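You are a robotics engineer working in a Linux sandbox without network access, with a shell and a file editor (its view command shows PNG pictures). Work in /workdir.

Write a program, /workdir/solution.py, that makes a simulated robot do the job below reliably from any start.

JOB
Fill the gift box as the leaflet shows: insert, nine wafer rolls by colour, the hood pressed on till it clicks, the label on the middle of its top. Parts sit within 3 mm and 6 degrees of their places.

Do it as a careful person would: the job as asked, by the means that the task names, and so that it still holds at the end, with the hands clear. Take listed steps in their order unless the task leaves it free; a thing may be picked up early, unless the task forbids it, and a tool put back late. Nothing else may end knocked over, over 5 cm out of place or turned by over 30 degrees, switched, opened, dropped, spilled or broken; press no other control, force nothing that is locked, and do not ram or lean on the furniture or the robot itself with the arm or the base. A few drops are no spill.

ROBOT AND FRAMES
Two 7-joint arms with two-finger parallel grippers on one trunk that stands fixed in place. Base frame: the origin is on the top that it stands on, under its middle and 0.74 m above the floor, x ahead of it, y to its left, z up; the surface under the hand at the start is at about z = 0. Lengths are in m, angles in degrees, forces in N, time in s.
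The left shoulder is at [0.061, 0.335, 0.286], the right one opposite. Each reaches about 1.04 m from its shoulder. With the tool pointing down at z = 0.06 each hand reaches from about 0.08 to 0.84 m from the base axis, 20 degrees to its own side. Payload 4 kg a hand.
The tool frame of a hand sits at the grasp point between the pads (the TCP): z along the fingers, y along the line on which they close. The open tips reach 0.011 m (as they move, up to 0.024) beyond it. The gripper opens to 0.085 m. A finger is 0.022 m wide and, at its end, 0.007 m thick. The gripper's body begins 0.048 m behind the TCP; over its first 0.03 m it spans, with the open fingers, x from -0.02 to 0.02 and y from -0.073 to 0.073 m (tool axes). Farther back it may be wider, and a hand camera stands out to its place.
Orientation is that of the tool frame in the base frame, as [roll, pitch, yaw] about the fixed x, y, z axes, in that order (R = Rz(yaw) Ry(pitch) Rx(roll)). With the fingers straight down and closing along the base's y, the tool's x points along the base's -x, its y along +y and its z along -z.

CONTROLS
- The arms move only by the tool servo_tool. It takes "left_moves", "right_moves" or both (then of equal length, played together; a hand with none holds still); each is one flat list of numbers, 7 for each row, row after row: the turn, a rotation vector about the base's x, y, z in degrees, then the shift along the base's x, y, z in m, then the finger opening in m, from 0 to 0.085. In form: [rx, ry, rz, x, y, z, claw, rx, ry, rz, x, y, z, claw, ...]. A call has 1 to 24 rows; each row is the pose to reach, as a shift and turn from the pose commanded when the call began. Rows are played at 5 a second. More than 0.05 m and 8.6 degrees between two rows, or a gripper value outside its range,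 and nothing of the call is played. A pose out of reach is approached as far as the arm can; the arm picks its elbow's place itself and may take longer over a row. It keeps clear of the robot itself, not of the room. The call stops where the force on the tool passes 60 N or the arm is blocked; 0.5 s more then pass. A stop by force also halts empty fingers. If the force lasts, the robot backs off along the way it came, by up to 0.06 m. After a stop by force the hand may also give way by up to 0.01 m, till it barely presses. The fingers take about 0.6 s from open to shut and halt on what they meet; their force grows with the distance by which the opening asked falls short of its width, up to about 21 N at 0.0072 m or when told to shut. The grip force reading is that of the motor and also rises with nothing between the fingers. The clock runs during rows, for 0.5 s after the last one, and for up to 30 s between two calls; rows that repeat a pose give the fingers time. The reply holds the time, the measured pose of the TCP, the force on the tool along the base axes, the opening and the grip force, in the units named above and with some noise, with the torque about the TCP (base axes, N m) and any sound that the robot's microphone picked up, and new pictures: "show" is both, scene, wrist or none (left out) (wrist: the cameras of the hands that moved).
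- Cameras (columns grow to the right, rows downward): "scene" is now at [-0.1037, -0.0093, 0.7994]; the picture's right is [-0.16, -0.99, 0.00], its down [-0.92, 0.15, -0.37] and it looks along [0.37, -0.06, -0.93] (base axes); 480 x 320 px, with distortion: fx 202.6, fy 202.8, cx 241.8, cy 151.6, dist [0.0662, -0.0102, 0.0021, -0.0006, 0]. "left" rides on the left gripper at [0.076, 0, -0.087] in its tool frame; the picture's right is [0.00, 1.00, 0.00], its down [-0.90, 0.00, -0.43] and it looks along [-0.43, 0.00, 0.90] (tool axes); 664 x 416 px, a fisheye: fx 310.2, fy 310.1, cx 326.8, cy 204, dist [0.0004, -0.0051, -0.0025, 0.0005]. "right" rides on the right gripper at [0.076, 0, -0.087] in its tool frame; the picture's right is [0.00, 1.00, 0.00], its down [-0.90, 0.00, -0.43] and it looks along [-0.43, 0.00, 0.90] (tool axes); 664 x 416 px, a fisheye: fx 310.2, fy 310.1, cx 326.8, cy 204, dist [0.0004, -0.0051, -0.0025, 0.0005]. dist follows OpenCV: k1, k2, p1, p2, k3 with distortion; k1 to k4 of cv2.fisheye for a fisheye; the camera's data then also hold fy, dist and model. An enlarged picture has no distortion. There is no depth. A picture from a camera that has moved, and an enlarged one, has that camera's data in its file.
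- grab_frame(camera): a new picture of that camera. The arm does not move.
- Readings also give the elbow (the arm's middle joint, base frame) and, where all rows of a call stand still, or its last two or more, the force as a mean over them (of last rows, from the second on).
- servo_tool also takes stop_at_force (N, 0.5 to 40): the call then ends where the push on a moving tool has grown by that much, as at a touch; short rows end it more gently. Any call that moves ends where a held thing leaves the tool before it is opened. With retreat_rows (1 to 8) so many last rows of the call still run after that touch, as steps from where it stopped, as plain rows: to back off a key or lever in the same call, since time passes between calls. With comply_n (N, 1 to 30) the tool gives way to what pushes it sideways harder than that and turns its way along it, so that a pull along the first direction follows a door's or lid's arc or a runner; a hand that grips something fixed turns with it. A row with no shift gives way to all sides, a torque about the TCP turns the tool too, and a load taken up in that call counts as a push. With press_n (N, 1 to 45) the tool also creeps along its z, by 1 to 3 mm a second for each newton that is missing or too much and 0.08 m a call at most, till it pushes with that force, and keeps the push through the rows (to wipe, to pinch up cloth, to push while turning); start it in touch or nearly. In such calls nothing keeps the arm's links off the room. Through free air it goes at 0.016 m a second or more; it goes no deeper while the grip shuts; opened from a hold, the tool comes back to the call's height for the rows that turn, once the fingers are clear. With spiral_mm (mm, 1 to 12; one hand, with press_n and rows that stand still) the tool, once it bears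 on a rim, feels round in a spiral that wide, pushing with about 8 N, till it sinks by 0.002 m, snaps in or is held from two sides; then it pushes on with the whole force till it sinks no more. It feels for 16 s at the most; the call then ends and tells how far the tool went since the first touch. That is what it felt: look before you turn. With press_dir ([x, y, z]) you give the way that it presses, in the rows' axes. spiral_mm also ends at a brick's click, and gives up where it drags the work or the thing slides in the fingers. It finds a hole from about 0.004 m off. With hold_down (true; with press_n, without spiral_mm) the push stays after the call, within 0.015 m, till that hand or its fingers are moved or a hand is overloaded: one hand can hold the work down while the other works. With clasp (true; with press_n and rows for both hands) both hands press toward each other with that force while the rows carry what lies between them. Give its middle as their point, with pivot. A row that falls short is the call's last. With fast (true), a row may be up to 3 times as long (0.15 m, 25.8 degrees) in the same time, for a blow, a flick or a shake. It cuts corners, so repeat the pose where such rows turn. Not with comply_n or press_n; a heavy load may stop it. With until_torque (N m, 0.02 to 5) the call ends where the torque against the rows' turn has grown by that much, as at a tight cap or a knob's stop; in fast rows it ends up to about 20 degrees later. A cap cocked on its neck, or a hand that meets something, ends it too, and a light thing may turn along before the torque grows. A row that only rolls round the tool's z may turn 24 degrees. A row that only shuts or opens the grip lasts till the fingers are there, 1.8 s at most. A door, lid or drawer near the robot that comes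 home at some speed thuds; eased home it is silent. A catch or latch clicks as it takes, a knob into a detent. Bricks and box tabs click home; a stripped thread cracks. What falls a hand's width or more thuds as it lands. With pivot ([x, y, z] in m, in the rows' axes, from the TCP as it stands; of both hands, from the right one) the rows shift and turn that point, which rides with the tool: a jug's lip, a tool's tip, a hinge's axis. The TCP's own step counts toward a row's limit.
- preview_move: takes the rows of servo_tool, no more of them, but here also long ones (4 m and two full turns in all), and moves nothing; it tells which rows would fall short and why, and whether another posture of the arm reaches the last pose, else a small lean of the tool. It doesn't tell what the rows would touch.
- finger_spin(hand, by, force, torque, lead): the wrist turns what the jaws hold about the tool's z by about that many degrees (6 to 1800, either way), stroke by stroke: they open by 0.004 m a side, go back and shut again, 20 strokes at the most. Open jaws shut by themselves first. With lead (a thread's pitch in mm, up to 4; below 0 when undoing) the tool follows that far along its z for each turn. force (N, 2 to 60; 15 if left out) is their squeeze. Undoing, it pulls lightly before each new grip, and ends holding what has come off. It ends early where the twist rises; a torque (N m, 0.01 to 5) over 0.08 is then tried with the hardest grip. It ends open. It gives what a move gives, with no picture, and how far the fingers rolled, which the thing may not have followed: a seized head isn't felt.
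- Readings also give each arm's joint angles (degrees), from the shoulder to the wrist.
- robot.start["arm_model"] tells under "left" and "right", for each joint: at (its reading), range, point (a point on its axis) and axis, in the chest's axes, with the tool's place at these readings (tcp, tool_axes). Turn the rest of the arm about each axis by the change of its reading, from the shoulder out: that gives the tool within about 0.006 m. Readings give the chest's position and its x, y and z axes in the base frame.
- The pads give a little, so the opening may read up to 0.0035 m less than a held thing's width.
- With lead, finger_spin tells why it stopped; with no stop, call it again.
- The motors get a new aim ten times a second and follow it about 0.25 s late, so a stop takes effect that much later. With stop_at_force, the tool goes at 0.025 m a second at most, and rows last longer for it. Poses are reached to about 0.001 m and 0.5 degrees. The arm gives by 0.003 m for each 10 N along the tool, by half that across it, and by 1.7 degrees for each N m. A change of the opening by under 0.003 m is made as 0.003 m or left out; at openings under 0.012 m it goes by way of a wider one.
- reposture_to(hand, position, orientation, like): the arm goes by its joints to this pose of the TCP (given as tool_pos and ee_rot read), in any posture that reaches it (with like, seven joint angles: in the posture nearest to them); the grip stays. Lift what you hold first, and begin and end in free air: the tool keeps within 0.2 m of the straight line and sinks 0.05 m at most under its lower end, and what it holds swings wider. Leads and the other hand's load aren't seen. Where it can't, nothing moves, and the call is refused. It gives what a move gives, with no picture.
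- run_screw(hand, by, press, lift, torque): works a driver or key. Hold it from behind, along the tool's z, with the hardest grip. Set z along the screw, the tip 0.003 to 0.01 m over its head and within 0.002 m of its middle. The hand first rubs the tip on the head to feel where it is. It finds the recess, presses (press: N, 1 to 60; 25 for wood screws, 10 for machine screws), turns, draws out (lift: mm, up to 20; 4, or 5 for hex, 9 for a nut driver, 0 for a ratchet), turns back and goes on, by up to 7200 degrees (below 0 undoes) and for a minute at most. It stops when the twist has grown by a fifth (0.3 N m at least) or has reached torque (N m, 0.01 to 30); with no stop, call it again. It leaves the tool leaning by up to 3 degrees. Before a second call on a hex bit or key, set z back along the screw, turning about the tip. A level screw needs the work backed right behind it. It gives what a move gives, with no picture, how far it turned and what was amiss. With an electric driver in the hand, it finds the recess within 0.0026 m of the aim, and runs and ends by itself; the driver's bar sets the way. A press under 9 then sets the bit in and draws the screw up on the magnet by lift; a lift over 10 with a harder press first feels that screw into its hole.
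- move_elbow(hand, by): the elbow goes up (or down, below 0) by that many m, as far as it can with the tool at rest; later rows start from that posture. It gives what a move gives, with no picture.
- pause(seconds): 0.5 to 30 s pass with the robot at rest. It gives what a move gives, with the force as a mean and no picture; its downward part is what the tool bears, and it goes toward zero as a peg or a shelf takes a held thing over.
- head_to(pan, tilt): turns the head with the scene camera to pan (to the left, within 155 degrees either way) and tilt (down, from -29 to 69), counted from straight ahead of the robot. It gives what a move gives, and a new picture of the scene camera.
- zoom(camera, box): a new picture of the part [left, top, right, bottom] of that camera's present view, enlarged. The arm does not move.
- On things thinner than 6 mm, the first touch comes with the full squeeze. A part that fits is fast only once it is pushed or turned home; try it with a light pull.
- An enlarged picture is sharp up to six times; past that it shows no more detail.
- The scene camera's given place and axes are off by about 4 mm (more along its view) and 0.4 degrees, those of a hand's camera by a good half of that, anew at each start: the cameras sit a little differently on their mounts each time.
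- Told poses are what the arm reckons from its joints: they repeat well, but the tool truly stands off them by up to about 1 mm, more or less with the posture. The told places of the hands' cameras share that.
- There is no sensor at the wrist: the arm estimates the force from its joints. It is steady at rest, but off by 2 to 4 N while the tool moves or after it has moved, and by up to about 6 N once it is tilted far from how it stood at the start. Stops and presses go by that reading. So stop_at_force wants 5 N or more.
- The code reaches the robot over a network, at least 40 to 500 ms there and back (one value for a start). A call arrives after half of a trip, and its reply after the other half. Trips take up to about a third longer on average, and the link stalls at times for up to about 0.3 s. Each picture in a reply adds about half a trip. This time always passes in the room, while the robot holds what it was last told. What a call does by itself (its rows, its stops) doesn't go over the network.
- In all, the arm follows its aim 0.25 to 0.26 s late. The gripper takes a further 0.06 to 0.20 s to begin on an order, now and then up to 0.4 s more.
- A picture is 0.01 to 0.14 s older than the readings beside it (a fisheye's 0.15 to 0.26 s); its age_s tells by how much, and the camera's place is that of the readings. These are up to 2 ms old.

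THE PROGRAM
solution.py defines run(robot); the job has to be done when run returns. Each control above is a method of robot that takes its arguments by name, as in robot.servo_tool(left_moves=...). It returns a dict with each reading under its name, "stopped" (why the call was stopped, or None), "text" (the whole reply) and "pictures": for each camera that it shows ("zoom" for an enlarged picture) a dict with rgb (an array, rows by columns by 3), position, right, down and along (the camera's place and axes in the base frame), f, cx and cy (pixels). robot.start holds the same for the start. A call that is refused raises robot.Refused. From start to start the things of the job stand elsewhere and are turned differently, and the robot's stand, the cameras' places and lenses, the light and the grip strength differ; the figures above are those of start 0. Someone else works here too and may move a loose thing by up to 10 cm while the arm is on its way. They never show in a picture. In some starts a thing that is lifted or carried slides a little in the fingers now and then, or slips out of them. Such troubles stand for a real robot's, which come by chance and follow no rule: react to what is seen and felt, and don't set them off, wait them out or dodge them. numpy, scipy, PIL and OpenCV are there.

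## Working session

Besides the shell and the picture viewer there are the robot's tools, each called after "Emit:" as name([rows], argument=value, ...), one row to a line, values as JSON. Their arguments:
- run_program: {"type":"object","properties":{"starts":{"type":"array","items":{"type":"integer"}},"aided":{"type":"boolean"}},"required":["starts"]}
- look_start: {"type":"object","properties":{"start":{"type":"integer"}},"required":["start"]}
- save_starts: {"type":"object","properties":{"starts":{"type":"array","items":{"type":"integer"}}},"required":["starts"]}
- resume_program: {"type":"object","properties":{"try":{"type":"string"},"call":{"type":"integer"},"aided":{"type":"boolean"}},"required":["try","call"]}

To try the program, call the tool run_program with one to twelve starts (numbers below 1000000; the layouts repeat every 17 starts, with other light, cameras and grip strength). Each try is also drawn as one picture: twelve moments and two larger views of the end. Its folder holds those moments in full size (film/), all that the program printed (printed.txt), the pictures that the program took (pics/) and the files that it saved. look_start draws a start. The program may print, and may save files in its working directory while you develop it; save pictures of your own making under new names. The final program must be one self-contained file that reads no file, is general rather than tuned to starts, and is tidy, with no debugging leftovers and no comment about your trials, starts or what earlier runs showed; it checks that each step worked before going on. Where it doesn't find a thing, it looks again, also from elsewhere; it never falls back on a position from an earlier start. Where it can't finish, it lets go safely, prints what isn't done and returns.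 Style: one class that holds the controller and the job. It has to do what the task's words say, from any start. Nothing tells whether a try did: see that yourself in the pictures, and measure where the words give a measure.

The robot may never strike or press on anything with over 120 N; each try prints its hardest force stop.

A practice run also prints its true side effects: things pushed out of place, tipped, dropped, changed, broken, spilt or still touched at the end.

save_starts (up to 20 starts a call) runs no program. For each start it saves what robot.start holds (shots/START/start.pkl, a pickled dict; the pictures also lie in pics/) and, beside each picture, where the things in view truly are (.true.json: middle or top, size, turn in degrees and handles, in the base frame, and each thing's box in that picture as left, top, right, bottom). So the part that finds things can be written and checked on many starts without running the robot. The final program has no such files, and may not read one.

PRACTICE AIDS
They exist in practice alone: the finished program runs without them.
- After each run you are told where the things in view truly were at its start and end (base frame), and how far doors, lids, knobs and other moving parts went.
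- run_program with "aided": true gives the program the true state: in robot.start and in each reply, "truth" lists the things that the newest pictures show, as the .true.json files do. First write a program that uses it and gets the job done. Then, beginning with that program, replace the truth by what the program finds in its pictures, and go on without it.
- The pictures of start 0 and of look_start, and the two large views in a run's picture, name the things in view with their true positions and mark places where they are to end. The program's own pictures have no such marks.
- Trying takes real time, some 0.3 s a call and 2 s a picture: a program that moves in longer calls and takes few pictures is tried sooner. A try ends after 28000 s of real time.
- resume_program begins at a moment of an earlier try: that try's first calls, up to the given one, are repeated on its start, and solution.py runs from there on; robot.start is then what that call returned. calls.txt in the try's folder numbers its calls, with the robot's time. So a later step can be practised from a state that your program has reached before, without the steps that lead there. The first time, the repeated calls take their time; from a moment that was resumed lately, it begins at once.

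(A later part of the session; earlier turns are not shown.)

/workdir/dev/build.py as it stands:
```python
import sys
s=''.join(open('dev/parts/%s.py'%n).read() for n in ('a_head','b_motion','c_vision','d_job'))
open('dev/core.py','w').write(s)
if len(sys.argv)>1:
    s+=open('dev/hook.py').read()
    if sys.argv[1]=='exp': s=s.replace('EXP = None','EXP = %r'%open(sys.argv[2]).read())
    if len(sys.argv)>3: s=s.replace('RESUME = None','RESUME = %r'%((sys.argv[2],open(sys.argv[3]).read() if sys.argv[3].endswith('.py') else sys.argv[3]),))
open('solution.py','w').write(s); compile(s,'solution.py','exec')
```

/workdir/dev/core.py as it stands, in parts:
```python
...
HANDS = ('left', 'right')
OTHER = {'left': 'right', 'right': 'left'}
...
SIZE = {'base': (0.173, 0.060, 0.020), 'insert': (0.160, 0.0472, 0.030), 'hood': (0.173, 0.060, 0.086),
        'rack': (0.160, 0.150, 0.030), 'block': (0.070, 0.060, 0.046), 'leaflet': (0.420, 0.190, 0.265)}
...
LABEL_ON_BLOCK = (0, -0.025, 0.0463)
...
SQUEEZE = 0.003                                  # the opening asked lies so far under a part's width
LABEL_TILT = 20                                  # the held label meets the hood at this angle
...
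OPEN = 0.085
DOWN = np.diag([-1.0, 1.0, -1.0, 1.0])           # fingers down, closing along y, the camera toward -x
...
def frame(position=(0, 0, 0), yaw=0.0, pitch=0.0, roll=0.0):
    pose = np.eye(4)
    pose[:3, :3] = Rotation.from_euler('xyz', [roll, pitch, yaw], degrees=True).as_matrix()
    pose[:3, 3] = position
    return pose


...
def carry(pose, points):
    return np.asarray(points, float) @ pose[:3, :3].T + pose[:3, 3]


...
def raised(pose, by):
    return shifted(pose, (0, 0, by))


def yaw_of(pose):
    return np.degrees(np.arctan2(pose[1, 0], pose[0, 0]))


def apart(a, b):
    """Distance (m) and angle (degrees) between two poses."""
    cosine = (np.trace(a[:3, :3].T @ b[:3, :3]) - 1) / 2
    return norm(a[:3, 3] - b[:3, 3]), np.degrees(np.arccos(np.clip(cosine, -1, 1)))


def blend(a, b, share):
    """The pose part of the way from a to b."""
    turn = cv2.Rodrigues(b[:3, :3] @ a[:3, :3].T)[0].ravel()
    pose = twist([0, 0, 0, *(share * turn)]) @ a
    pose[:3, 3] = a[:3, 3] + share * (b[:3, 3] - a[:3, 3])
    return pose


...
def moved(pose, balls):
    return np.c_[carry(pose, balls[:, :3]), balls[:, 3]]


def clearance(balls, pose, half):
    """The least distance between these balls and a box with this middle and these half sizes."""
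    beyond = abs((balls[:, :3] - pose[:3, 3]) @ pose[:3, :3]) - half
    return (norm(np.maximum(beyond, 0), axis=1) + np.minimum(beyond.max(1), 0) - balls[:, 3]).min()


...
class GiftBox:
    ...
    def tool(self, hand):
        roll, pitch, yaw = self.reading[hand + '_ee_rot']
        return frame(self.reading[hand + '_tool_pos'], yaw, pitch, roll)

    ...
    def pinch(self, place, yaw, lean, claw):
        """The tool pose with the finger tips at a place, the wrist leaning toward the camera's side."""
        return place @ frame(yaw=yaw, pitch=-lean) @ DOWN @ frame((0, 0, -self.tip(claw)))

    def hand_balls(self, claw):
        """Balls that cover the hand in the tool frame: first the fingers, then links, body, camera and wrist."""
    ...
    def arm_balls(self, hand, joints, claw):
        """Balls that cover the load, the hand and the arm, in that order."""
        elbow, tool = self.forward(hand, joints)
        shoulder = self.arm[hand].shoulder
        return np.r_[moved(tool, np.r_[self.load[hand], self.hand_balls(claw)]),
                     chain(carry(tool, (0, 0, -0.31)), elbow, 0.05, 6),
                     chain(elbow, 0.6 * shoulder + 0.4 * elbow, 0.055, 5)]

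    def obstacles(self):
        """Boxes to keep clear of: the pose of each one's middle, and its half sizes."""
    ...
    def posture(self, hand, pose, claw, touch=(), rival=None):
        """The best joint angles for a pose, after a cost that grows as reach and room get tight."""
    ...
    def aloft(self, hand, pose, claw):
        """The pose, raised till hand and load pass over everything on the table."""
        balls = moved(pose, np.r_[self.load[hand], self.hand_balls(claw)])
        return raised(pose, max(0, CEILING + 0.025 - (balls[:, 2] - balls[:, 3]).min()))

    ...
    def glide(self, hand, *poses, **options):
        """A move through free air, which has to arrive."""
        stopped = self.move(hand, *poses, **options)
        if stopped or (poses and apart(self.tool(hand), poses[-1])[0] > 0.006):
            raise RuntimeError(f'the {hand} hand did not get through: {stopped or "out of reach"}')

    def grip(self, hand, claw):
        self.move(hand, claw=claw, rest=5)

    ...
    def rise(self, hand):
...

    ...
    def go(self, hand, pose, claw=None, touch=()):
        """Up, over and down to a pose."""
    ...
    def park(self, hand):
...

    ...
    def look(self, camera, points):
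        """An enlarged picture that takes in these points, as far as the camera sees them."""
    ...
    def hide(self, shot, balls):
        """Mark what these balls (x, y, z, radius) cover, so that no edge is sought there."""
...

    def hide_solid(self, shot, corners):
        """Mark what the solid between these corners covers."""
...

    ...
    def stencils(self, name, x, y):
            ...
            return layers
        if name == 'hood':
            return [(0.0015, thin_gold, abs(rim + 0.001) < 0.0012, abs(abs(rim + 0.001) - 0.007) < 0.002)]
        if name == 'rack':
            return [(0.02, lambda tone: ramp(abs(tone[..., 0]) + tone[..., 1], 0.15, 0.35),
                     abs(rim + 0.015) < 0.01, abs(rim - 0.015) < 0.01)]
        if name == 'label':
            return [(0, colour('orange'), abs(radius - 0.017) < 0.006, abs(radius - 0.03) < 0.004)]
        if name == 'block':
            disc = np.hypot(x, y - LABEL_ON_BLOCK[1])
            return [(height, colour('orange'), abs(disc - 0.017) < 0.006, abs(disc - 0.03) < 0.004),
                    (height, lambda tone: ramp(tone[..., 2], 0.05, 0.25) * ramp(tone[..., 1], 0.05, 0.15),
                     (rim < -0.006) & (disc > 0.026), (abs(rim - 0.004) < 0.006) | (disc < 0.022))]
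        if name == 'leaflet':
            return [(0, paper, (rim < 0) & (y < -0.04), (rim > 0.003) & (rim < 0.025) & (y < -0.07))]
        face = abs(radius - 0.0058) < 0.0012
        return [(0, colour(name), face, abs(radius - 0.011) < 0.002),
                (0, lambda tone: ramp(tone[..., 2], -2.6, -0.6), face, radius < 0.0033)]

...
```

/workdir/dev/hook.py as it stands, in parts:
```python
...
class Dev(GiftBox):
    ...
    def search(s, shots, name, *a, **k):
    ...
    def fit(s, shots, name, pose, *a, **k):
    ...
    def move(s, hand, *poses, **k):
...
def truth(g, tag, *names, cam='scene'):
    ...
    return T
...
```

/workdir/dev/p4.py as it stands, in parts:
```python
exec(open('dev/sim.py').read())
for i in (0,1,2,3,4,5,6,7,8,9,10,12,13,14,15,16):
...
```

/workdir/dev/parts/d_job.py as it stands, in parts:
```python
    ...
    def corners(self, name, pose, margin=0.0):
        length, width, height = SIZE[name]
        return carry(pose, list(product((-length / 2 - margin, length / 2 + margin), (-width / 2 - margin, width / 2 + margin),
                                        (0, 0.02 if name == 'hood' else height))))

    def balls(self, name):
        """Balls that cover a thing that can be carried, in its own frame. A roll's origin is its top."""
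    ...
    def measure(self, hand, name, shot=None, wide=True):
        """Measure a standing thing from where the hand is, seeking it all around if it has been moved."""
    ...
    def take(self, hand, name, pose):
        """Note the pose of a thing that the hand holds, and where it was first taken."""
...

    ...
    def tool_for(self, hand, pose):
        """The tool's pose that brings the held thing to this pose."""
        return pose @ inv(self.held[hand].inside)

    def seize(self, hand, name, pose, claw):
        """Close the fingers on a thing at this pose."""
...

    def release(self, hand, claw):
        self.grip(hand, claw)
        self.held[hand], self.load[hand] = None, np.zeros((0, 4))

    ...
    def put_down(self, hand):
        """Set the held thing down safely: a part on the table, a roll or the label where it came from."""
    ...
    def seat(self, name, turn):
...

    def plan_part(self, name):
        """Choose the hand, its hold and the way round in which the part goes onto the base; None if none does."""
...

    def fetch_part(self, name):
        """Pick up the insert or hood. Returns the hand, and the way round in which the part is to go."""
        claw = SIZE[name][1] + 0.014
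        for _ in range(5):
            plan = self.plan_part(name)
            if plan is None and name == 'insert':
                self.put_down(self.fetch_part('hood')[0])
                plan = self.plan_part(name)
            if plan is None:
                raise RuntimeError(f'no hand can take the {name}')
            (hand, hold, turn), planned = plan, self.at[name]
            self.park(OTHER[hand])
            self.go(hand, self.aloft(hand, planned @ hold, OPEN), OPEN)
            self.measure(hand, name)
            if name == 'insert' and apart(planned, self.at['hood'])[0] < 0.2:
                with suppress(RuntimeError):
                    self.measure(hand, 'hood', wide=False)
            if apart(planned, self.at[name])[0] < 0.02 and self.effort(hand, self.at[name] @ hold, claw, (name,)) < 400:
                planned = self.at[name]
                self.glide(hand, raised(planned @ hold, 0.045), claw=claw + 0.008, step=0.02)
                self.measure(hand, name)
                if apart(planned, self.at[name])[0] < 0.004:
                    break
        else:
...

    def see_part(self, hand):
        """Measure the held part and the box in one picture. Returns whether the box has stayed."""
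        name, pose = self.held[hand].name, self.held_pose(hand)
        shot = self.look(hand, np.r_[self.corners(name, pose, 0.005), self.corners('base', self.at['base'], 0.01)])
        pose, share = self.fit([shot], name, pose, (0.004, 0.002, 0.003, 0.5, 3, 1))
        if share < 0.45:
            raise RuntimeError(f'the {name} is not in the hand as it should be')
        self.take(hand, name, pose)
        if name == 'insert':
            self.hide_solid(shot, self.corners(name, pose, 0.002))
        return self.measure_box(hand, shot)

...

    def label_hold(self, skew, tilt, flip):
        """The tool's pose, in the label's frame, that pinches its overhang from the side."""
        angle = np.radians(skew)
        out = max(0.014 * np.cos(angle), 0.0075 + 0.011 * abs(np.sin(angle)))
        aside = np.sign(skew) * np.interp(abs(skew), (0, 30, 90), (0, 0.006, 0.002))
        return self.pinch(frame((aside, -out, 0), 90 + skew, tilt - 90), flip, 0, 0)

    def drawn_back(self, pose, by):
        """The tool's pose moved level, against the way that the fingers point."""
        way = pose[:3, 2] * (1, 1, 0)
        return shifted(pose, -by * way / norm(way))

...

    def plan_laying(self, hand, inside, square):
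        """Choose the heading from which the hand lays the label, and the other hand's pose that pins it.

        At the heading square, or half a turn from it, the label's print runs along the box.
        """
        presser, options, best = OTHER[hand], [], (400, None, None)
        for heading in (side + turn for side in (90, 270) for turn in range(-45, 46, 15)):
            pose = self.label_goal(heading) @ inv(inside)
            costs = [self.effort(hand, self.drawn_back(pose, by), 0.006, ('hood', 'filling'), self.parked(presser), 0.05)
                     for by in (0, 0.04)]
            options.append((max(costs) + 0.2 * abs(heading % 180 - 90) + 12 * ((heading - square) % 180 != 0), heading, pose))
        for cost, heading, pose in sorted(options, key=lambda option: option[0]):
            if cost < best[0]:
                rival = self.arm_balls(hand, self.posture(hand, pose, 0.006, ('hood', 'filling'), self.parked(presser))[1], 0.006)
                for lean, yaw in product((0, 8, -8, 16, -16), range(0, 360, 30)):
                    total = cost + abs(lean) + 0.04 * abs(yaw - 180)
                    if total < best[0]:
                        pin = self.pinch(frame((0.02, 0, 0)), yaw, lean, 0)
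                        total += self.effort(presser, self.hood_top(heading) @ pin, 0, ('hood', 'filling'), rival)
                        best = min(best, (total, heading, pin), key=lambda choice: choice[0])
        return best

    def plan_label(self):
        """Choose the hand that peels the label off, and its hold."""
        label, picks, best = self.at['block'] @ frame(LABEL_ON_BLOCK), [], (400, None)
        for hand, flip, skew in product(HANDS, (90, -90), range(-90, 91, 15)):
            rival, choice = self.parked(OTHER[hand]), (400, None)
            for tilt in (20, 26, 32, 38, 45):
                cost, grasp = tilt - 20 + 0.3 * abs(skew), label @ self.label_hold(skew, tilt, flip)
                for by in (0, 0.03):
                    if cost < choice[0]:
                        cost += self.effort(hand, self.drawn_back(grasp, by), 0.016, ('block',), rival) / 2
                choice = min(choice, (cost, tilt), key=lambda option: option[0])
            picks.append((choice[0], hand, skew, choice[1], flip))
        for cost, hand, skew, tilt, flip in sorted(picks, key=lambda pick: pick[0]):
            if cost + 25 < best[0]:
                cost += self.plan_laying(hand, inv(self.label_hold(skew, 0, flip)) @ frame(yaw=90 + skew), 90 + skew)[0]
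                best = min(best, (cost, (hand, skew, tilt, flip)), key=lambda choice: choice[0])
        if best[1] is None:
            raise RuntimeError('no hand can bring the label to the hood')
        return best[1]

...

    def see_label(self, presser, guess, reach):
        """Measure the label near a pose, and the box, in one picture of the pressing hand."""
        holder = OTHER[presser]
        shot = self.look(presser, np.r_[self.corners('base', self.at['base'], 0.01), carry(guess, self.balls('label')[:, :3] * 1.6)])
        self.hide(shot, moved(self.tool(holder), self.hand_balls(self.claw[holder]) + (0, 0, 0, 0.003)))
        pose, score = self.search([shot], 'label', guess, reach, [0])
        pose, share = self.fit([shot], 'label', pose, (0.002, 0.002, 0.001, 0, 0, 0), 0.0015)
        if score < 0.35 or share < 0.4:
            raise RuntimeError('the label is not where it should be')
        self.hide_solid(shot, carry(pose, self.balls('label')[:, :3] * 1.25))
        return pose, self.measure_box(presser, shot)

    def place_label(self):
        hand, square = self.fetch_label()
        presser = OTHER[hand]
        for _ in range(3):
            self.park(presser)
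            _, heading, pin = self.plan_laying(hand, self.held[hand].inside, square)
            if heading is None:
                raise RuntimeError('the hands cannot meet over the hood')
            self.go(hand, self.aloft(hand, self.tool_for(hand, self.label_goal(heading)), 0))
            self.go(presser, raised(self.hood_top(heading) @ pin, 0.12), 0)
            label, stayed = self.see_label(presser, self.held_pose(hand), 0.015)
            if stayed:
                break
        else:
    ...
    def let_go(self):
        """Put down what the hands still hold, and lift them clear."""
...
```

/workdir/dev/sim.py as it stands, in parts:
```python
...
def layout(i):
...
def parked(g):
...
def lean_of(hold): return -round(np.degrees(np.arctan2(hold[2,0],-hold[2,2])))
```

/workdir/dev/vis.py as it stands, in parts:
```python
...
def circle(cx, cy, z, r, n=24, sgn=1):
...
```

```bash
cd /workdir
cat > dev/p5.py <<'E'
exec(open('dev/sim.py').read())
tiles=[]
for i in range(17):
    g=layout(i)
    im=np.full((330,440,3),255,np.uint8)
    def px(p): return (int(220-p[1]*400), int(310-p[0]*400))
    def rect(name,col,pose=None):
        pose=g.at[name] if pose is None else pose; l,w,_=SIZE[name]
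        cv2.polylines(im,[np.array([px(carry(pose,(a*l/2,b*w/2,0))) for a,b in ((1,1),(1,-1),(-1,-1),(-1,1))])],True,col,1,cv2.LINE_AA)
    rect('base',(0,0,255)); rect('insert',(200,200,200)); rect('hood',(220,200,200)); rect('rack',(0,120,0)); rect('block',(255,0,0)); rect('leaflet',(0,0,0))
    cv2.circle(im,px(carry(g.at['block'],LABEL_ON_BLOCK)),int(.024*400),(0,140,255),1,cv2.LINE_AA)
    for h in HANDS: cv2.circle(im,px(g.arm[h].shoulder),19,(0,0,0),1)
    cv2.rectangle(im,px((.04,.035)),px((-.08,-.035)),(0,0,0),1)
    cv2.putText(im,str(i),(5,20),0,.7,(0,0,0),2); cv2.rectangle(im,(0,0),(439,329),(0,0,0),1)
    tiles.append(im)
tiles+= [np.full_like(tiles[0],255)]*3
cv2.imwrite('/tmp/lay.png',np.vstack([np.hstack(tiles[r*4:r*4+4]) for r in range(5)]))
E
python dev/p5.py
```

```text
(no output)
```

View /tmp/lay.png

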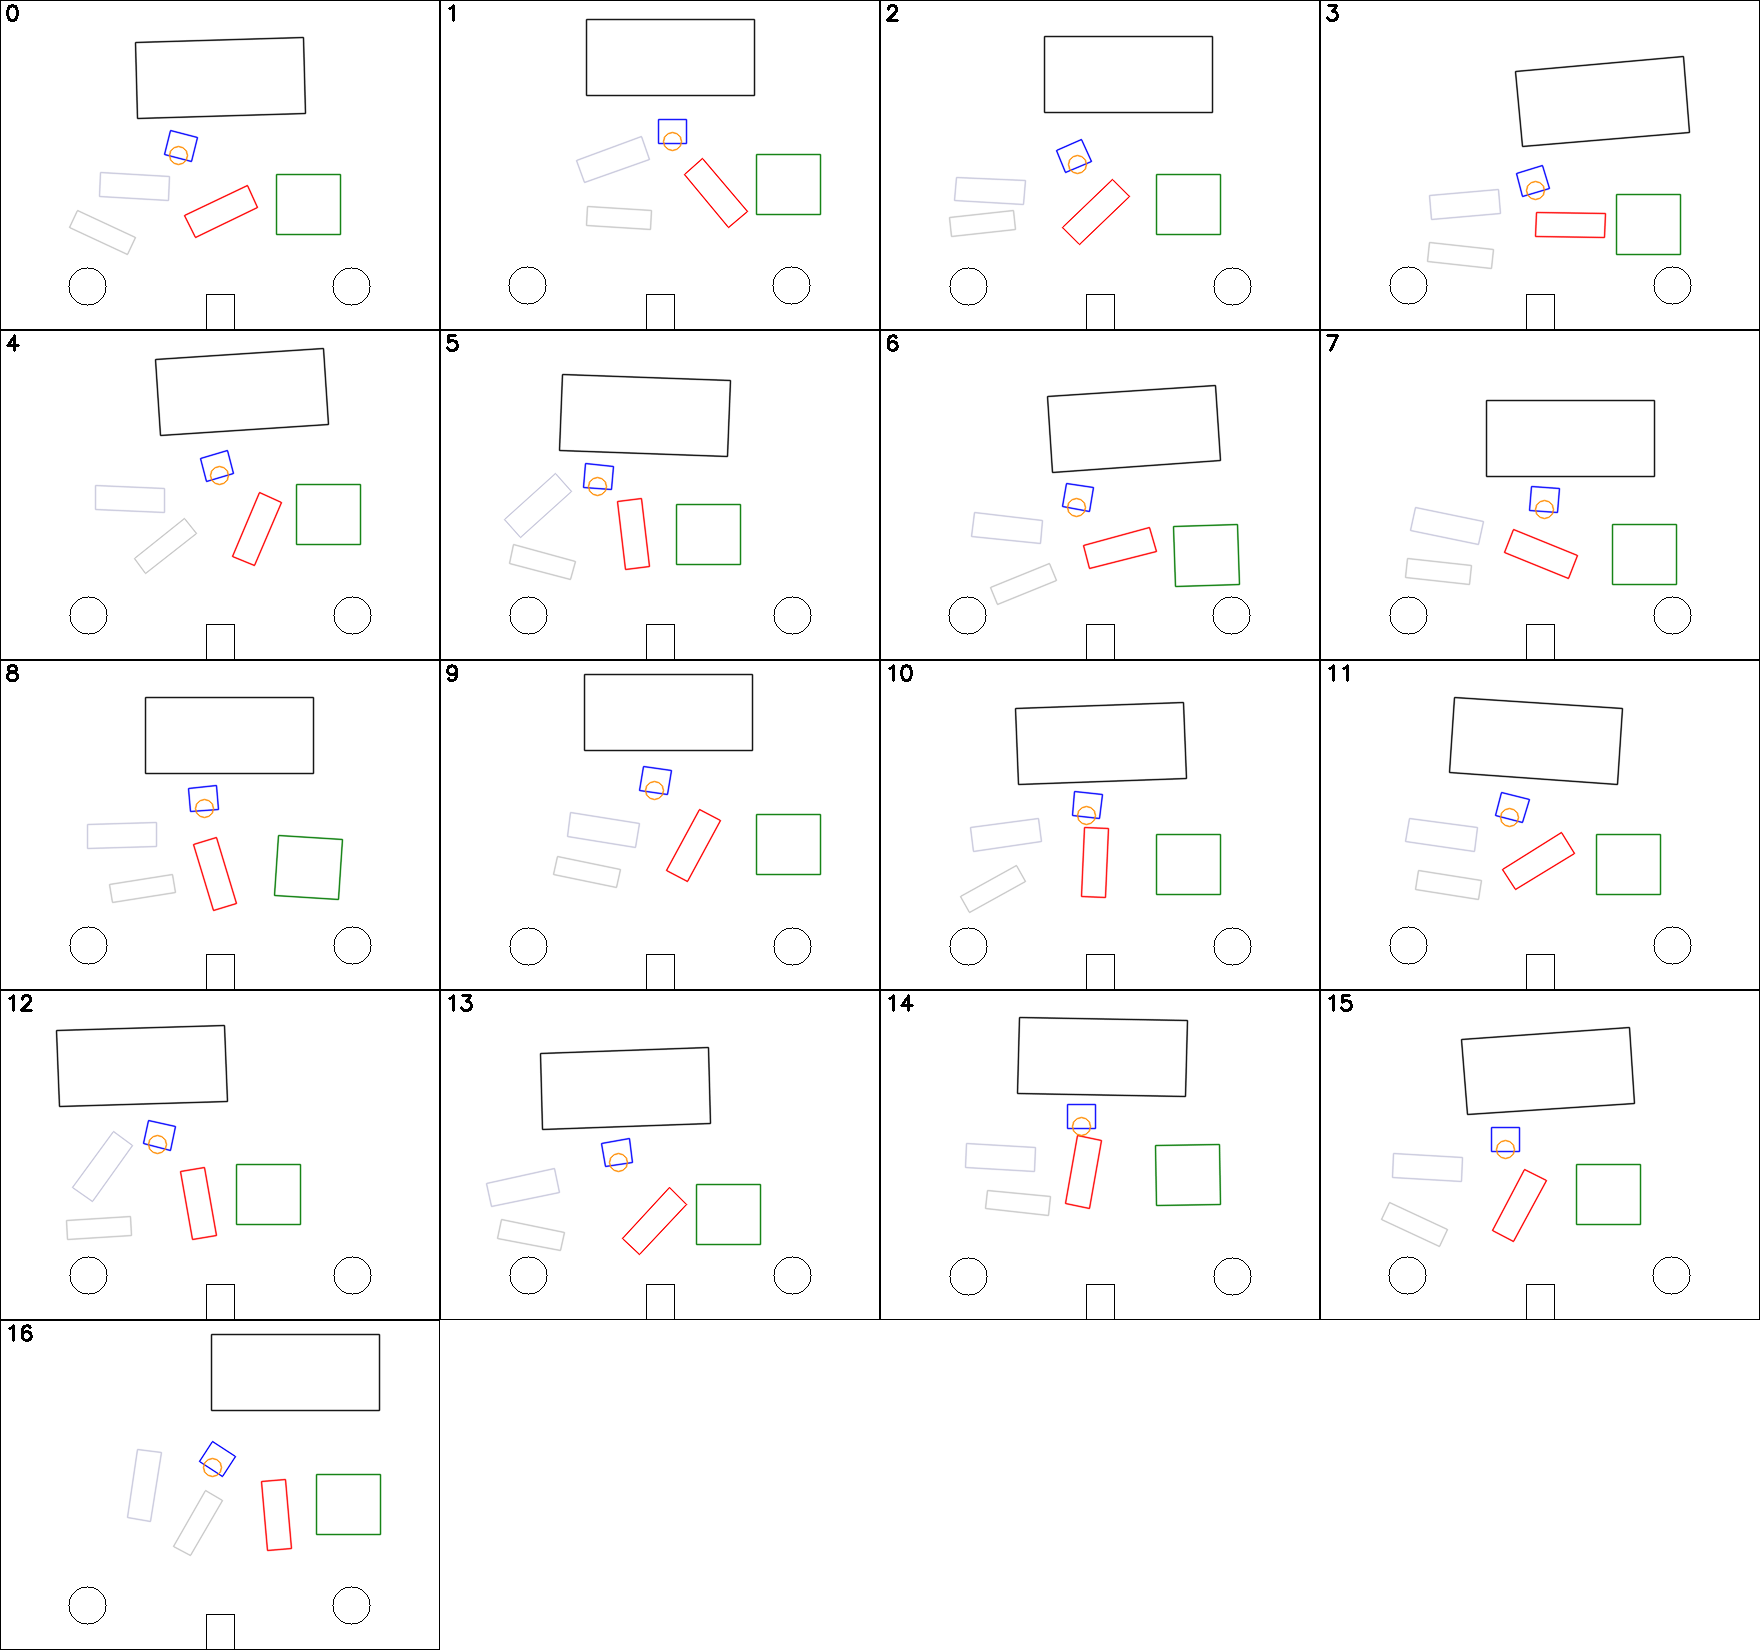

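```bash
cd /workdir && cp -r dev/parts dev/parts_v1 && python - <<'E'
import re
p='dev/parts/d_job.py'; s=open(p).read()
# shared picking
old=s[s.index("    def fetch_part(self, name):"):s.index("    def see_part(self, hand):")]
new='''    def fetch_part(self, name):
        """Pick up the insert or hood. Returns the hand, and the way round in which the part is to go."""
        for _ in range(5):
            plan = self.plan_part(name)
            if plan is None and name == 'insert':
                self.put_down(self.fetch_part('hood')[0])
                plan = self.plan_part(name)
            if plan is None:
                raise RuntimeError(f'no hand can take the {name}')
            hand, hold, turn = plan
            if self.pick(hand, name, hold, SIZE[name][1], SQUEEZE):
                self.glide(hand, raised(self.tool(hand), 0.02), step=0.008, rest=0)
                return hand, turn
        raise RuntimeError(f'the {name} does not stay in its place')

'''
s=s.replace(old,new)
s=s.replace('''    def release(self, hand, claw):''','''    def pick(self, hand, name, hold, width, squeeze):
        """Grip a standing thing by this hold. Returns False, and leaves it, if it is found to have been moved."""
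        claw, planned = width + 0.014, self.at[name]
        self.park(OTHER[hand])
        self.go(hand, self.aloft(hand, planned @ hold, OPEN), OPEN)
        self.measure(hand, name)
        if name == 'insert' and apart(planned, self.at['hood'])[0] < 0.2:
            with suppress(RuntimeError):
                self.measure(hand, 'hood', wide=False)
        if apart(planned, self.at[name])[0] > 0.02 or self.effort(hand, self.at[name] @ hold, claw, (name,)) > 400:
            return False
        planned = self.at[name]
        self.glide(hand, raised(planned @ hold, 0.045), claw=min(claw + 0.008, OPEN), step=0.02)
        self.measure(hand, name)
        if apart(planned, self.at[name])[0] > 0.004:
            return False
        self.glide(hand, raised(self.at[name] @ hold, 0.04), claw=claw)
        if self.move(hand, self.at[name] @ hold, step=0.005, stop_at_force=10):
            raise RuntimeError(f'the fingers met something on the way to the {name}')
        self.seize(hand, name, self.at[name], width - squeeze)
        del self.at[name]
        return True

    def release(self, hand, claw):''')
old=s[s.index("    def label_hold("):s.index("    def drawn_back(")]
new='''    def label_hold(self, flip):
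        """The tool's pose that pinches the label's edge, in the label's frame, whose x runs along the fingers."""
        return self.pinch(frame((-0.014, 0, 0), pitch=-90), flip, 0, 0)

    def label_bent(self, block):
        """The pose of the label on this block, with its overhang bent up to the angle at which it is laid."""
        return block @ frame(LABEL_ON_BLOCK, 90) @ frame((-0.008, 0, 0.0005), pitch=LABEL_TILT) @ frame((0.008, 0, 0))

'''
s=s.replace(old,new)
s=s.replace('''    def plan_laying(self, hand, inside, square):
        """Choose the heading from which the hand lays the label, and the other hand's pose that pins it.

        At the heading square, or half a turn from it, the label's print runs along the box.
        """''','''    def plan_laying(self, hand, inside):
        """Choose the heading from which the hand lays the label, and the other hand's pose that pins it."""''')
s=s.replace("12 * ((heading - square) % 180 != 0)","12 * (heading % 180 != 90)")
old=s[s.index("    def plan_label(self):"):s.index("    def see_label(")]
new='''    def slide_way(self, start, end):
        """Poses that slide a held block just above the table from start to end, and turn it at the end."""
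        return [raised(pose, 0.004) for pose in (start, frame(end[:3, 3], yaw_of(start)), end)]

    def slide_cost(self, hand, hold, spot):
        """The cost of the tightest place on the block's way to a spot."""
        way = self.slide_way(self.at['block'], spot)
        things = [box for name, box in self.obstacles().items() if name not in ('table', 'block')]
        poses = [blend(a, b, share) for a, b in zip(way, way[1:]) for share in (0.2, 0.4, 0.6, 0.8, 1)]
        if min(clearance(moved(pose, self.balls('block')), *box) for pose in poses for box in things) < 0.003:
            return np.inf
        rival = self.parked(OTHER[hand])
        costs, joints = zip(*[self.posture(hand, pose @ hold, SIZE['block'][0], ('block',), rival) for pose in poses])
        return max(costs) if max(costs) < 400 and abs(np.diff(joints, axis=0)).max() < 60 else np.inf

    def plan_peeling(self):
        """Choose the hand that holds the block, its hold, the spot where it offers the label, and the pinch."""
        home, best = self.at['block'], (400, None)
        spots = sorted(((300 * np.hypot(x, y) + 0.15 * abs(turn), frame(home[:3, 3] + (x, y, 0), yaw_of(home) + turn))
                        for x, y, turn in product((0, -0.03, -0.06), np.arange(-4, 5) * 0.03, range(-120, 121, 20))),
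                       key=lambda spot: spot[0])
        for holder in HANDS:
            hand, holds = OTHER[holder], []
            for yaw, lean in product((-90, 90), (0, 10, -10, 20, -20)):
                hold = self.pinch(frame((0, 0.008, 0.022)), yaw, lean, SIZE['block'][0])
                holds.append((abs(lean) + self.effort(holder, home @ hold, OPEN, ('block',), self.parked(hand)), hold))
            holds.sort(key=lambda hold: hold[0])
            for flip in (90, -90):
                laying = self.plan_laying(hand, inv(self.label_hold(flip)))[0]
                for moving, spot in spots:
                    cost, grasp = laying + moving, self.label_bent(spot) @ self.label_hold(flip)
                    if cost + holds[0][0] > best[0] or cost + holds[0][0] + self.effort(
                            hand, grasp, 0.016, ('block',), self.parked(holder), 0.08) > best[0]:
                        continue
                    for holding, hold in holds[:4]:
                        effort, joints = self.posture(holder, spot @ hold, SIZE['block'][0], ('block',), self.parked(hand))
                        if cost + holding + effort < best[0]:
                            rival = self.arm_balls(holder, joints, SIZE['block'][0])
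                            total = cost + holding + max(self.posture(hand, pose, 0.016, ('block',), rival)[0] for pose in (
                                grasp, self.drawn_back(grasp, 0.03), raised(grasp, 0.025)))
                            if total + effort < best[0]:
                                total += self.slide_cost(holder, hold, spot)
                                best = min(best, (total, (holder, hold, spot, flip)), key=lambda choice: choice[0])
        if best[1] is None:
            raise RuntimeError('the hands find no way to peel the label off')
        return best[1]

    def fetch_label(self):
        """Peel the label off while the other hand holds its block. Returns the hand that has the label."""
        for _ in range(5):
            holder, hold, spot, flip = self.plan_peeling()
            if self.pick(holder, 'block', hold, SIZE['block'][0], 0.008):
                break
        else:
            raise RuntimeError('the block does not stay in its place')
        hand, home = OTHER[holder], self.held[holder].home
        self.glide(holder, *[self.tool_for(holder, pose) for pose in self.slide_way(home, spot) + [spot]], step=0.012)
        grasp = self.label_bent(spot) @ self.label_hold(flip)
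        self.go(hand, raised(self.drawn_back(grasp, 0.03), 0.06), 0.016)
        label = self.find_label(hand, spot @ frame(LABEL_ON_BLOCK), 0.01)[0]
        grasp = self.label_bent(label @ inv(frame(LABEL_ON_BLOCK))) @ self.label_hold(flip)
        self.glide(hand, self.drawn_back(grasp, 0.03), step=0.015)
        if self.move(hand, grasp, step=0.005, stop_at_force=10):
            raise RuntimeError('the fingers met something on the way to the label')
        self.grip(hand, 0)
        self.take(hand, 'label', self.tool(hand) @ inv(self.label_hold(flip)))
        self.move(hand, raised(grasp, 0.02), step=0.002, rest=0)
        self.glide(hand, raised(self.drawn_back(grasp, 0.06), 0.03), step=0.01, rest=0)
        self.go(hand, self.aloft(hand, self.drawn_back(grasp, 0.14), 0))
        self.glide(holder, *[self.tool_for(holder, pose) for pose in self.slide_way(home, spot)[::-1] + [home]], step=0.012)
        self.at['block'] = home
        self.release(holder, OPEN)
        self.rise(holder)
        return hand

    def find_label(self, hand, guess, reach, around=np.zeros((0, 3))):
        """Measure the label near a pose, in a picture that also takes in these points around it."""
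        other = OTHER[hand]
        shot = self.look(hand, np.r_[around, carry(guess, self.balls('label')[:, :3] * 2)])
        self.hide(shot, moved(self.tool(other), self.hand_balls(self.claw[other]) + (0, 0, 0, 0.003)))
        pose, score = self.search([shot], 'label', guess, reach, [0])
        pose, share = self.fit([shot], 'label', pose, (0.002, 0.002, 0.001, 0, 0, 0), 0.0015)
        if score < 0.35 or share < 0.4:
            raise RuntimeError('the label is not where it should be')
        return pose, shot

'''
s=s.replace(old,new)
old=s[s.index("        holder = OTHER[presser]\n        shot = self.look(presser"):s.index("        self.hide_solid(shot, carry(pose, self.balls('label')[:, :3] * 1.25))")]
s=s.replace(old,"        pose, shot = self.find_label(presser, guess, reach, self.corners('base', self.at['base'], 0.01))\n")
s=s.replace("hand, square = self.fetch_label()","hand = self.fetch_label()").replace("self.held[hand].inside, square)","self.held[hand].inside)")
s=s.replace('''        length, width, height = SIZE[name]
        radius = min(width, height) / 2''','''        if name == 'block':
            feet = [(x, y, 0.012, 0.012) for x, y in product((-0.026, 0, 0.026), (-0.021, 0, 0.021))]
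            return np.r_[feet, moved(frame(LABEL_ON_BLOCK), self.balls('label'))]
        length, width, height = SIZE[name]
        radius = min(width, height) / 2''')
open(p,'w').write(s)
E
python dev/build.py
cat > dev/p6.py <<'E'
exec(open('dev/sim.py').read())
for i in [int(a) for a in sys.argv[1:]] or range(17):
    g=layout(i); parked(g); g.stock=[]; g.filled=set(range(9)); g.at['insert']=g.seat('insert',0); g.at['hood']=g.seat('hood',0)
    t=time.time()
    try: holder,hold,spot,flip=g.plan_peeling()
    except RuntimeError as e: print(i,e); continue
    t=time.time()-t; home=g.at['block']; hand=OTHER[holder]
    c,heading,pin=g.plan_laying(hand,inv(g.label_hold(flip)))
    ch,q=g.posture(holder,spot@hold,.07,('block',),g.parked(hand)); rival=g.arm_balls(holder,q,.07); grasp=g.label_bent(spot)@g.label_hold(flip)
    cp,qp=g.posture(hand,grasp,.016,('block',),rival)
    print('%2d holder %s yaw %4.0f lean %3d move'%(i,holder[0],yaw_of(hold@DOWN),lean_of(hold)),((spot-home)[:2,3]*100).round(),'turn %4.0f flip %d'%((yaw_of(spot)-yaw_of(home)+180)%360-180,flip),'home %.0f slide %.0f pinch %.0f'%(g.effort(holder,home@hold,OPEN,('block',),g.parked(hand)),g.slide_cost(holder,hold,spot),cp),qp.round(),'lay %.0f head %d'%(c,heading),'%.0fs'%t,flush=True)
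E
python dev/p6.py
```

```text
 0 holder r yaw   90 lean   0 move [0. 0.] turn  -60 flip 90 home 13 slide 22 pinch 17 [-23.  66.   0. 135.  89. -69. 112.] lay 59 head 120 2s
 1 holder l yaw  -90 lean   0 move [0. 0.] turn  -40 flip 90 home 13 slide 21 pinch 17 [ 78.  68.   0.  85.  58.  83. 114.] lay 23 head 90 2s
 2 holder r yaw   90 lean   0 move [0. 0.] turn -100 flip 90 home 13 slide 19 pinch 16 [-18.  67.   0. 137.  86. -70. 116.] lay 23 head 270 2s
 3 holder r yaw  -90 lean   0 move [0. 6.] turn -120 flip 90 home 14 slide 20 pinch 15 [-15.  63.   0. 120. -62.  69. -87.] lay 86 head 315 4s
 4 holder r yaw   90 lean   0 move [0. 0.] turn -100 flip 90 home 13 slide 19 pinch 16 [ -5.  63.   0. 122.  88. -70.  96.] lay 23 head 90 4s
 5 holder r yaw   90 lean   0 move [0. 3.] turn  -80 flip 90 home 13 slide 27 pinch 15 [-33.  63.   0. 117. -62.  70. -90.] lay 60 head 60 4s
 6 holder r yaw   90 lean   0 move [0. 0.] turn  -80 flip 90 home 13 slide 26 pinch 16 [-15.  64.   0. 130. -82.  67. -75.] lay 68 head 300 2s
 7 holder l yaw   90 lean   0 move [-3. -6.] turn  100 flip -90 home 16 slide 25 pinch 20 [-17.  64.   0. 128. -71.  66. -78.] lay 68 head 240 2s
 8 holder l yaw   90 lean   0 move [0. 0.] turn   80 flip -90 home 15 slide 28 pinch 16 [  3.  63.   0. 124.  79. -71.  97.] lay 26 head 90 2s
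 9 holder r yaw   90 lean   0 move [0. 0.] turn  -60 flip 90 home 13 slide 20 pinch 16 [ -2.  65.   0. 132.  66. -76. 107.] lay 23 head 270 4s
10 holder r yaw   90 lean   0 move [0. 9.] turn  -80 flip -90 home 30 slide 32 pinch 15 [-24.  63.   0. 120. -71.  69.  93.] lay 44 head 75 5s
11 holder r yaw   90 lean   0 move [0. 0.] turn  -60 flip 90 home 13 slide 20 pinch 17 [-17.  67.   0. 136.  84. -71. 114.] lay 45 head 105 2s
12 holder l yaw   90 lean   0 move [0. 0.] turn  100 flip 90 home 15 slide 19 pinch 23 [ 21.  63.   0. 120.  65. -71. -87.] lay 47 head 105 3s
13 holder r yaw   90 lean   0 move [0. 0.] turn -100 flip 90 home 13 slide 25 pinch 25 [-23.  63.   0. 123. -69.  67. -83.] lay 31 head 90 2s
14 holder r yaw   90 lean   0 move [ 0. 12.] turn  -60 flip -90 home 33 slide 28 pinch 16 [-32.  66.   0. 135.  86. -70. -67.] lay 23 head 270 6s
15 holder r yaw   90 lean   0 move [0. 0.] turn  -80 flip 90 home 13 slide 37 pinch 16 [-20.  64.   0. 130. -84.  68. -75.] lay 26 head 90 4s
16 holder l yaw  -90 lean   0 move [0. 0.] turn  -20 flip 90 home 13 slide 19 pinch 14 [ 76.  77.   0.  57.  48. 101. 125.] lay 22 head 270 2s
```

```bash
cd /workdir && python - <<'E'
p='dev/parts/d_job.py'; s=open(p).read()
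s=s.replace('''                            total = cost + holding + max(self.posture(hand, pose, 0.016, ('block',), rival)[0] for pose in (
                                grasp, self.drawn_back(grasp, 0.03), raised(grasp, 0.025)))''','''                            way = [raised(self.drawn_back(grasp, back), up) for back, up in product((0, 0.07), (0, 0.02))]
                            total = cost + holding + max(self.posture(hand, pose, 0.016, ('block',), rival)[0]
                                                         for pose in way + [self.aloft(hand, way[2], 0.016)])''')
s=s.replace("self.go(hand, raised(self.drawn_back(grasp, 0.03), 0.06), 0.016)","self.go(hand, self.aloft(hand, self.drawn_back(grasp, 0.07), 0.016), 0.016)")
s=s.replace("        self.glide(hand, self.drawn_back(grasp, 0.03), step=0.015)\n        if self.move(hand, grasp, step=0.005, stop_at_force=10):\n            raise RuntimeError('the fingers met something on the way to the label')",
"        self.glide(hand, self.drawn_back(grasp, 0.07), self.drawn_back(grasp, 0.03), step=0.015)\n        if self.move(hand, grasp, step=0.005, stop_at_force=10):\n            raise RuntimeError('the fingers met something on the way to the label')")
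s=s.replace('''        self.glide(hand, raised(self.drawn_back(grasp, 0.06), 0.03), step=0.01, rest=0)
        self.go(hand, self.aloft(hand, self.drawn_back(grasp, 0.14), 0))
''','''        self.glide(hand, raised(self.drawn_back(grasp, 0.07), 0.02), step=0.01, rest=0)
        self.park(hand)
''')
open(p,'w').write(s)
E
python dev/build.py && python dev/p6.py | cut -c1-150
cat > dev/e2.py <<'E'
_m = g.move
def mv(hand, *a, **k):
    r = _m(hand, *a, **k)
    if any(h and h.name in ('label',) for h in g.held.values()) or getattr(g, 'lab', 0):
        g.lab = 1; truth(g, '', 'label', 'hood')
    return r
g.move = mv
try: g.place_label()
finally: truth(g, 'end', 'label', 'hood')
g.let_go()
for h in HANDS: g.park(h)
E
python dev/build.py dev /workdir/runs/019_start9/s269_place_label.pkl dev/e2.py; tail -3 runs/019_start9/calls.txt | cut -c1-150; grep -n "^269\b\|^ *269" runs/019_start9/calls.txt | cut -c1-150
```

```text
 0 holder r yaw   90 lean   0 move [0. 0.] turn  -60 flip 90 home 13 slide 22 pinch 17 [-23.  66.   0. 135.  89. -69. 112.] lay 59 head 120 2s
 1 holder l yaw   90 lean   0 move [0. 0.] turn  100 flip -90 home 13 slide 20 pinch 20 [  -6.   64.    0.  102.  -69.   75. -104.] lay 23 head 90 3s
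 2 holder r yaw   90 lean   0 move [0. 0.] turn -100 flip 90 home 13 slide 19 pinch 16 [-18.  67.   0. 137.  86. -70. 116.] lay 23 head 270 2s
 3 holder r yaw  -90 lean   0 move [0. 6.] turn -120 flip 90 home 14 slide 20 pinch 15 [-15.  63.   0. 120. -62.  69. -87.] lay 86 head 315 4s
 4 holder r yaw   90 lean   0 move [0. 0.] turn -100 flip 90 home 13 slide 19 pinch 16 [ -5.  63.   0. 122.  88. -70.  96.] lay 23 head 90 4s
 5 holder r yaw   90 lean   0 move [0. 3.] turn  -60 flip 90 home 13 slide 28 pinch 16 [-41.  67.   0. 136. -83.  65. -66.] lay 60 head 60 5s
 6 holder r yaw   90 lean   0 move [0. 0.] turn  -80 flip 90 home 13 slide 26 pinch 16 [-15.  64.   0. 130. -82.  67. -75.] lay 68 head 300 2s
 7 holder l yaw   90 lean   0 move [-3. -3.] turn  100 flip -90 home 16 slide 47 pinch 19 [-12.  64.   0. 129. -77.  66. -76.] lay 68 head 240 2s
 8 holder l yaw   90 lean   0 move [0. 0.] turn   80 flip -90 home 15 slide 28 pinch 16 [  3.  63.   0. 124.  79. -71.  97.] lay 26 head 90 2s
 9 holder r yaw   90 lean   0 move [0. 0.] turn  -60 flip 90 home 13 slide 20 pinch 16 [ -2.  65.   0. 132.  66. -76. 107.] lay 23 head 270 6s
10 holder r yaw   90 lean   0 move [0. 9.] turn  -80 flip -90 home 30 slide 32 pinch 15 [-24.  63.   0. 120. -71.  69.  93.] lay 44 head 75 6s
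11 holder r yaw   90 lean   0 move [0. 0.] turn  -60 flip 90 home 13 slide 20 pinch 17 [-17.  67.   0. 136.  84. -71. 114.] lay 45 head 105 2s
12 holder l yaw   90 lean   0 move [0. 0.] turn  100 flip 90 home 15 slide 19 pinch 23 [ 21.  63.   0. 120.  65. -71. -87.] lay 47 head 105 3s
13 holder r yaw   90 lean   0 move [0. 0.] turn -100 flip 90 home 13 slide 25 pinch 25 [-23.  63.   0. 123. -69.  67. -83.] lay 31 head 90 2s
14 holder r yaw   90 lean   0 move [ 0. 12.] turn  -60 flip 90 home 33 slide 28 pinch 16 [-32.  66.   0. 135.  86. -70. 113.] lay 23 head 270 7s
15 holder r yaw   90 lean   0 move [0. 0.] turn  -80 flip 90 home 13 slide 37 pinch 16 [-20.  64.   0. 130. -84.  68. -75.] lay 26 head 90 4s
16 holder r yaw  -90 lean   0 move [0. 0.] turn  -60 flip 90 home 13 slide 19 pinch 17 [ -4.  63.   0. 115. -82.  70. -92.] lay 42 head 75 5s
340 593.1 s zoom
341 593.3 s zoom
342 595.8 s zoom
269:269 501.8 s servo_tool
```

Emit:
resume_program(try="019_start9", call=269, aided=true)

```text
start 9: the program ran to its end; ended at 502 s after 1 calls; force stops 0; side effects: none; picture: runs/021_start9/film.png
truly, at the start (base frame, m): gift box base middle [0.311, -0.084, 0.01], turned -28.0 degrees; holed insert middle [0.245, 0.183, 0.015], turned 78.0 degrees; pink wafer roll middle [0.265, -0.268, 0.048], turned -90.0 degrees; pink wafer roll middle [0.265, -0.32, 0.048], turned -90.0 degrees; pink wafer roll middle [0.265, -0.372, 0.048], turned -90.0 degrees; pink wafer roll middle [0.315, -0.268, 0.048], turned -90.0 degrees; chocolate wafer roll middle [0.315, -0.32, 0.048], turned -90.0 degrees; chocolate wafer roll middle [0.315, -0.372, 0.048], turned -90.0 degrees; green wafer roll middle [0.365, -0.268, 0.048], turned -90.0 degrees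; green wafer roll middle [0.365, -0.32, 0.048], turned -90.0 degrees; green wafer roll middle [0.365, -0.372, 0.048], turned -90.0 degrees; gift label middle [0.448, 0.015, 0.046], turned -99.0 degrees; clear hood middle [0.35, 0.142, 0.043], turned -99.0 degrees; leaflet middle [0.644, -0.021, 0.133], turned -90.0 degrees; label block middle [0.474, 0.011, 0.023], turned -99.0 degrees; roll rack middle [0.315, -0.32, 0.015], turned -90.0 degrees
truly, at the end (base frame, m): gift box base middle [0.312, -0.085, 0.01], turned -28.0 degrees; holed insert middle [0.312, -0.085, 0.019], turned 152.0 degrees; pink wafer roll middle [0.262, -0.045, 0.047], turned -43.0 degrees; pink wafer roll middle [0.32, -0.103, 0.047], turned -57.0 degrees; pink wafer roll middle [0.292, -0.089, 0.047], turned -43.0 degrees; pink wafer roll middle [0.375, -0.105, 0.047], turned -73.0 degrees; chocolate wafer roll middle [0.29, -0.059, 0.047], turned -43.0 degrees; chocolate wafer roll middle [0.346, -0.089, 0.047], turned -43.0 degrees; green wafer roll middle [0.319, -0.074, 0.047], turned -48.0 degrees; green wafer roll middle [0.349, -0.118, 0.047], turned -45.0 degrees; green wafer roll middle [0.264, -0.073, 0.047], turned -43.0 degrees; gift label middle [0.448, 0.015, 0.046], turned -99.0 degrees; clear hood middle [0.312, -0.085, 0.053], turned -28.0 degrees; label block middle [0.474, 0.011, 0.023], turned -99.0 degrees; roll rack middle [0.315, -0.32, 0.015], turned -90.0 degrees; leaflet middle [0.644, -0.021, 0.133], turned -90.0 degrees
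line 1435, in f
    if name.startswith(('place_', 'press_')) or name in ('survey',): pickle.dump(state(s), open('s%03d_%s.pkl' % (s.robot.n, name), 'wb'))
                                                                     ~~~~~~~~~~~^^^^^^^^^^^^^^^^^^^^^^^^^^^^^^^^^^^^^^^^^^^^^^^^^^^^^^^^^^
_pickle.PicklingError: Can't pickle <function mv at 0x7f267c247b00>: import of module '<run_path>' failed
```

```bash
cd /workdir && cat > dev/e2.py <<'E'
_m = Dev.move
def mv(g, hand, *a, _m=_m, **k):
    r = _m(g, hand, *a, **k)
    if any(h and h.name in ('label',) for h in g.held.values()) or getattr(g, 'lab', 0):
        g.lab = 1; truth(g, '', 'label', 'hood')
    return r
Dev.move = mv
try: g.place_label()
finally: truth(g, 'end', 'label', 'hood')
g.let_go()
for h in HANDS: g.park(h)
E
python dev/build.py dev /workdir/runs/019_start9/s269_place_label.pkl dev/e2.py
```

```text
(no output)
```

Emit:
resume_program(try="019_start9", call=269, aided=true)

```text
start 9: the program ran to its end; ended at 565 s after 27 calls; force stops 0; side effects: gift label is still touched; picture: runs/022_start9/film.png
truly, at the start (base frame, m): gift box base middle [0.311, -0.084, 0.01], turned -28.0 degrees; holed insert middle [0.245, 0.183, 0.015], turned 78.0 degrees; pink wafer roll middle [0.265, -0.268, 0.048], turned -90.0 degrees; pink wafer roll middle [0.265, -0.32, 0.048], turned -90.0 degrees; pink wafer roll middle [0.265, -0.372, 0.048], turned -90.0 degrees; pink wafer roll middle [0.315, -0.268, 0.048], turned -90.0 degrees; chocolate wafer roll middle [0.315, -0.32, 0.048], turned -90.0 degrees; chocolate wafer roll middle [0.315, -0.372, 0.048], turned -90.0 degrees; green wafer roll middle [0.365, -0.268, 0.048], turned -90.0 degrees; green wafer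 roll middle [0.365, -0.32, 0.048], turned -90.0 degrees; green wafer roll middle [0.365, -0.372, 0.048], turned -90.0 degrees; gift label middle [0.448, 0.015, 0.046], turned -99.0 degrees; clear hood middle [0.35, 0.142, 0.043], turned -99.0 degrees; leaflet middle [0.644, -0.021, 0.133], turned -90.0 degrees; label block middle [0.474, 0.011, 0.023], turned -99.0 degrees; roll rack middle [0.315, -0.32, 0.015], turned -90.0 degrees
truly, at the end (base frame, m): gift box base middle [0.312, -0.085, 0.01], turned -28.0 degrees; holed insert middle [0.312, -0.085, 0.019], turned 152.0 degrees; pink wafer roll middle [0.262, -0.045, 0.047], turned -43.0 degrees; pink wafer roll middle [0.32, -0.103, 0.047], turned -57.0 degrees; pink wafer roll middle [0.292, -0.089, 0.047], turned -43.0 degrees; pink wafer roll middle [0.375, -0.105, 0.047], turned -73.0 degrees; chocolate wafer roll middle [0.29, -0.059, 0.047], turned -43.0 degrees; chocolate wafer roll middle [0.346, -0.089, 0.047], turned -43.0 degrees; green wafer roll middle [0.319, -0.074, 0.047], turned -48.0 degrees; green wafer roll middle [0.349, -0.118, 0.047], turned -45.0 degrees; green wafer roll middle [0.264, -0.073, 0.047], turned -43.0 degrees; gift label middle [0.436, 0.102, 0.065], turned -157.0 degrees; clear hood middle [0.312, -0.085, 0.053], turned -28.0 degrees; label block middle [0.442, 0.088, 0.033], turned -157.0 degrees; leaflet middle [0.644, -0.021, 0.133], turned -90.0 degrees; roll rack middle [0.315, -0.32, 0.015], turned -90.0 degrees
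7), 0.02), step=0.01, rest=0)
    ~~~~~~~~~~^^^^^^^^^^^^^^^^^^^^^^^^^^^^^^^^^^^^^^^^^^^^^^^^^^^^^^^^^^^^^^^^^^^^^
  File "solution.py", line 344, in glide
    raise RuntimeError(f'the {hand} hand did not get through: {stopped or "out of reach"}')
RuntimeError: the left hand did not get through: stopped in row 8 (right hand): the held thing left the tool; the commanded pose is now the measured one
```

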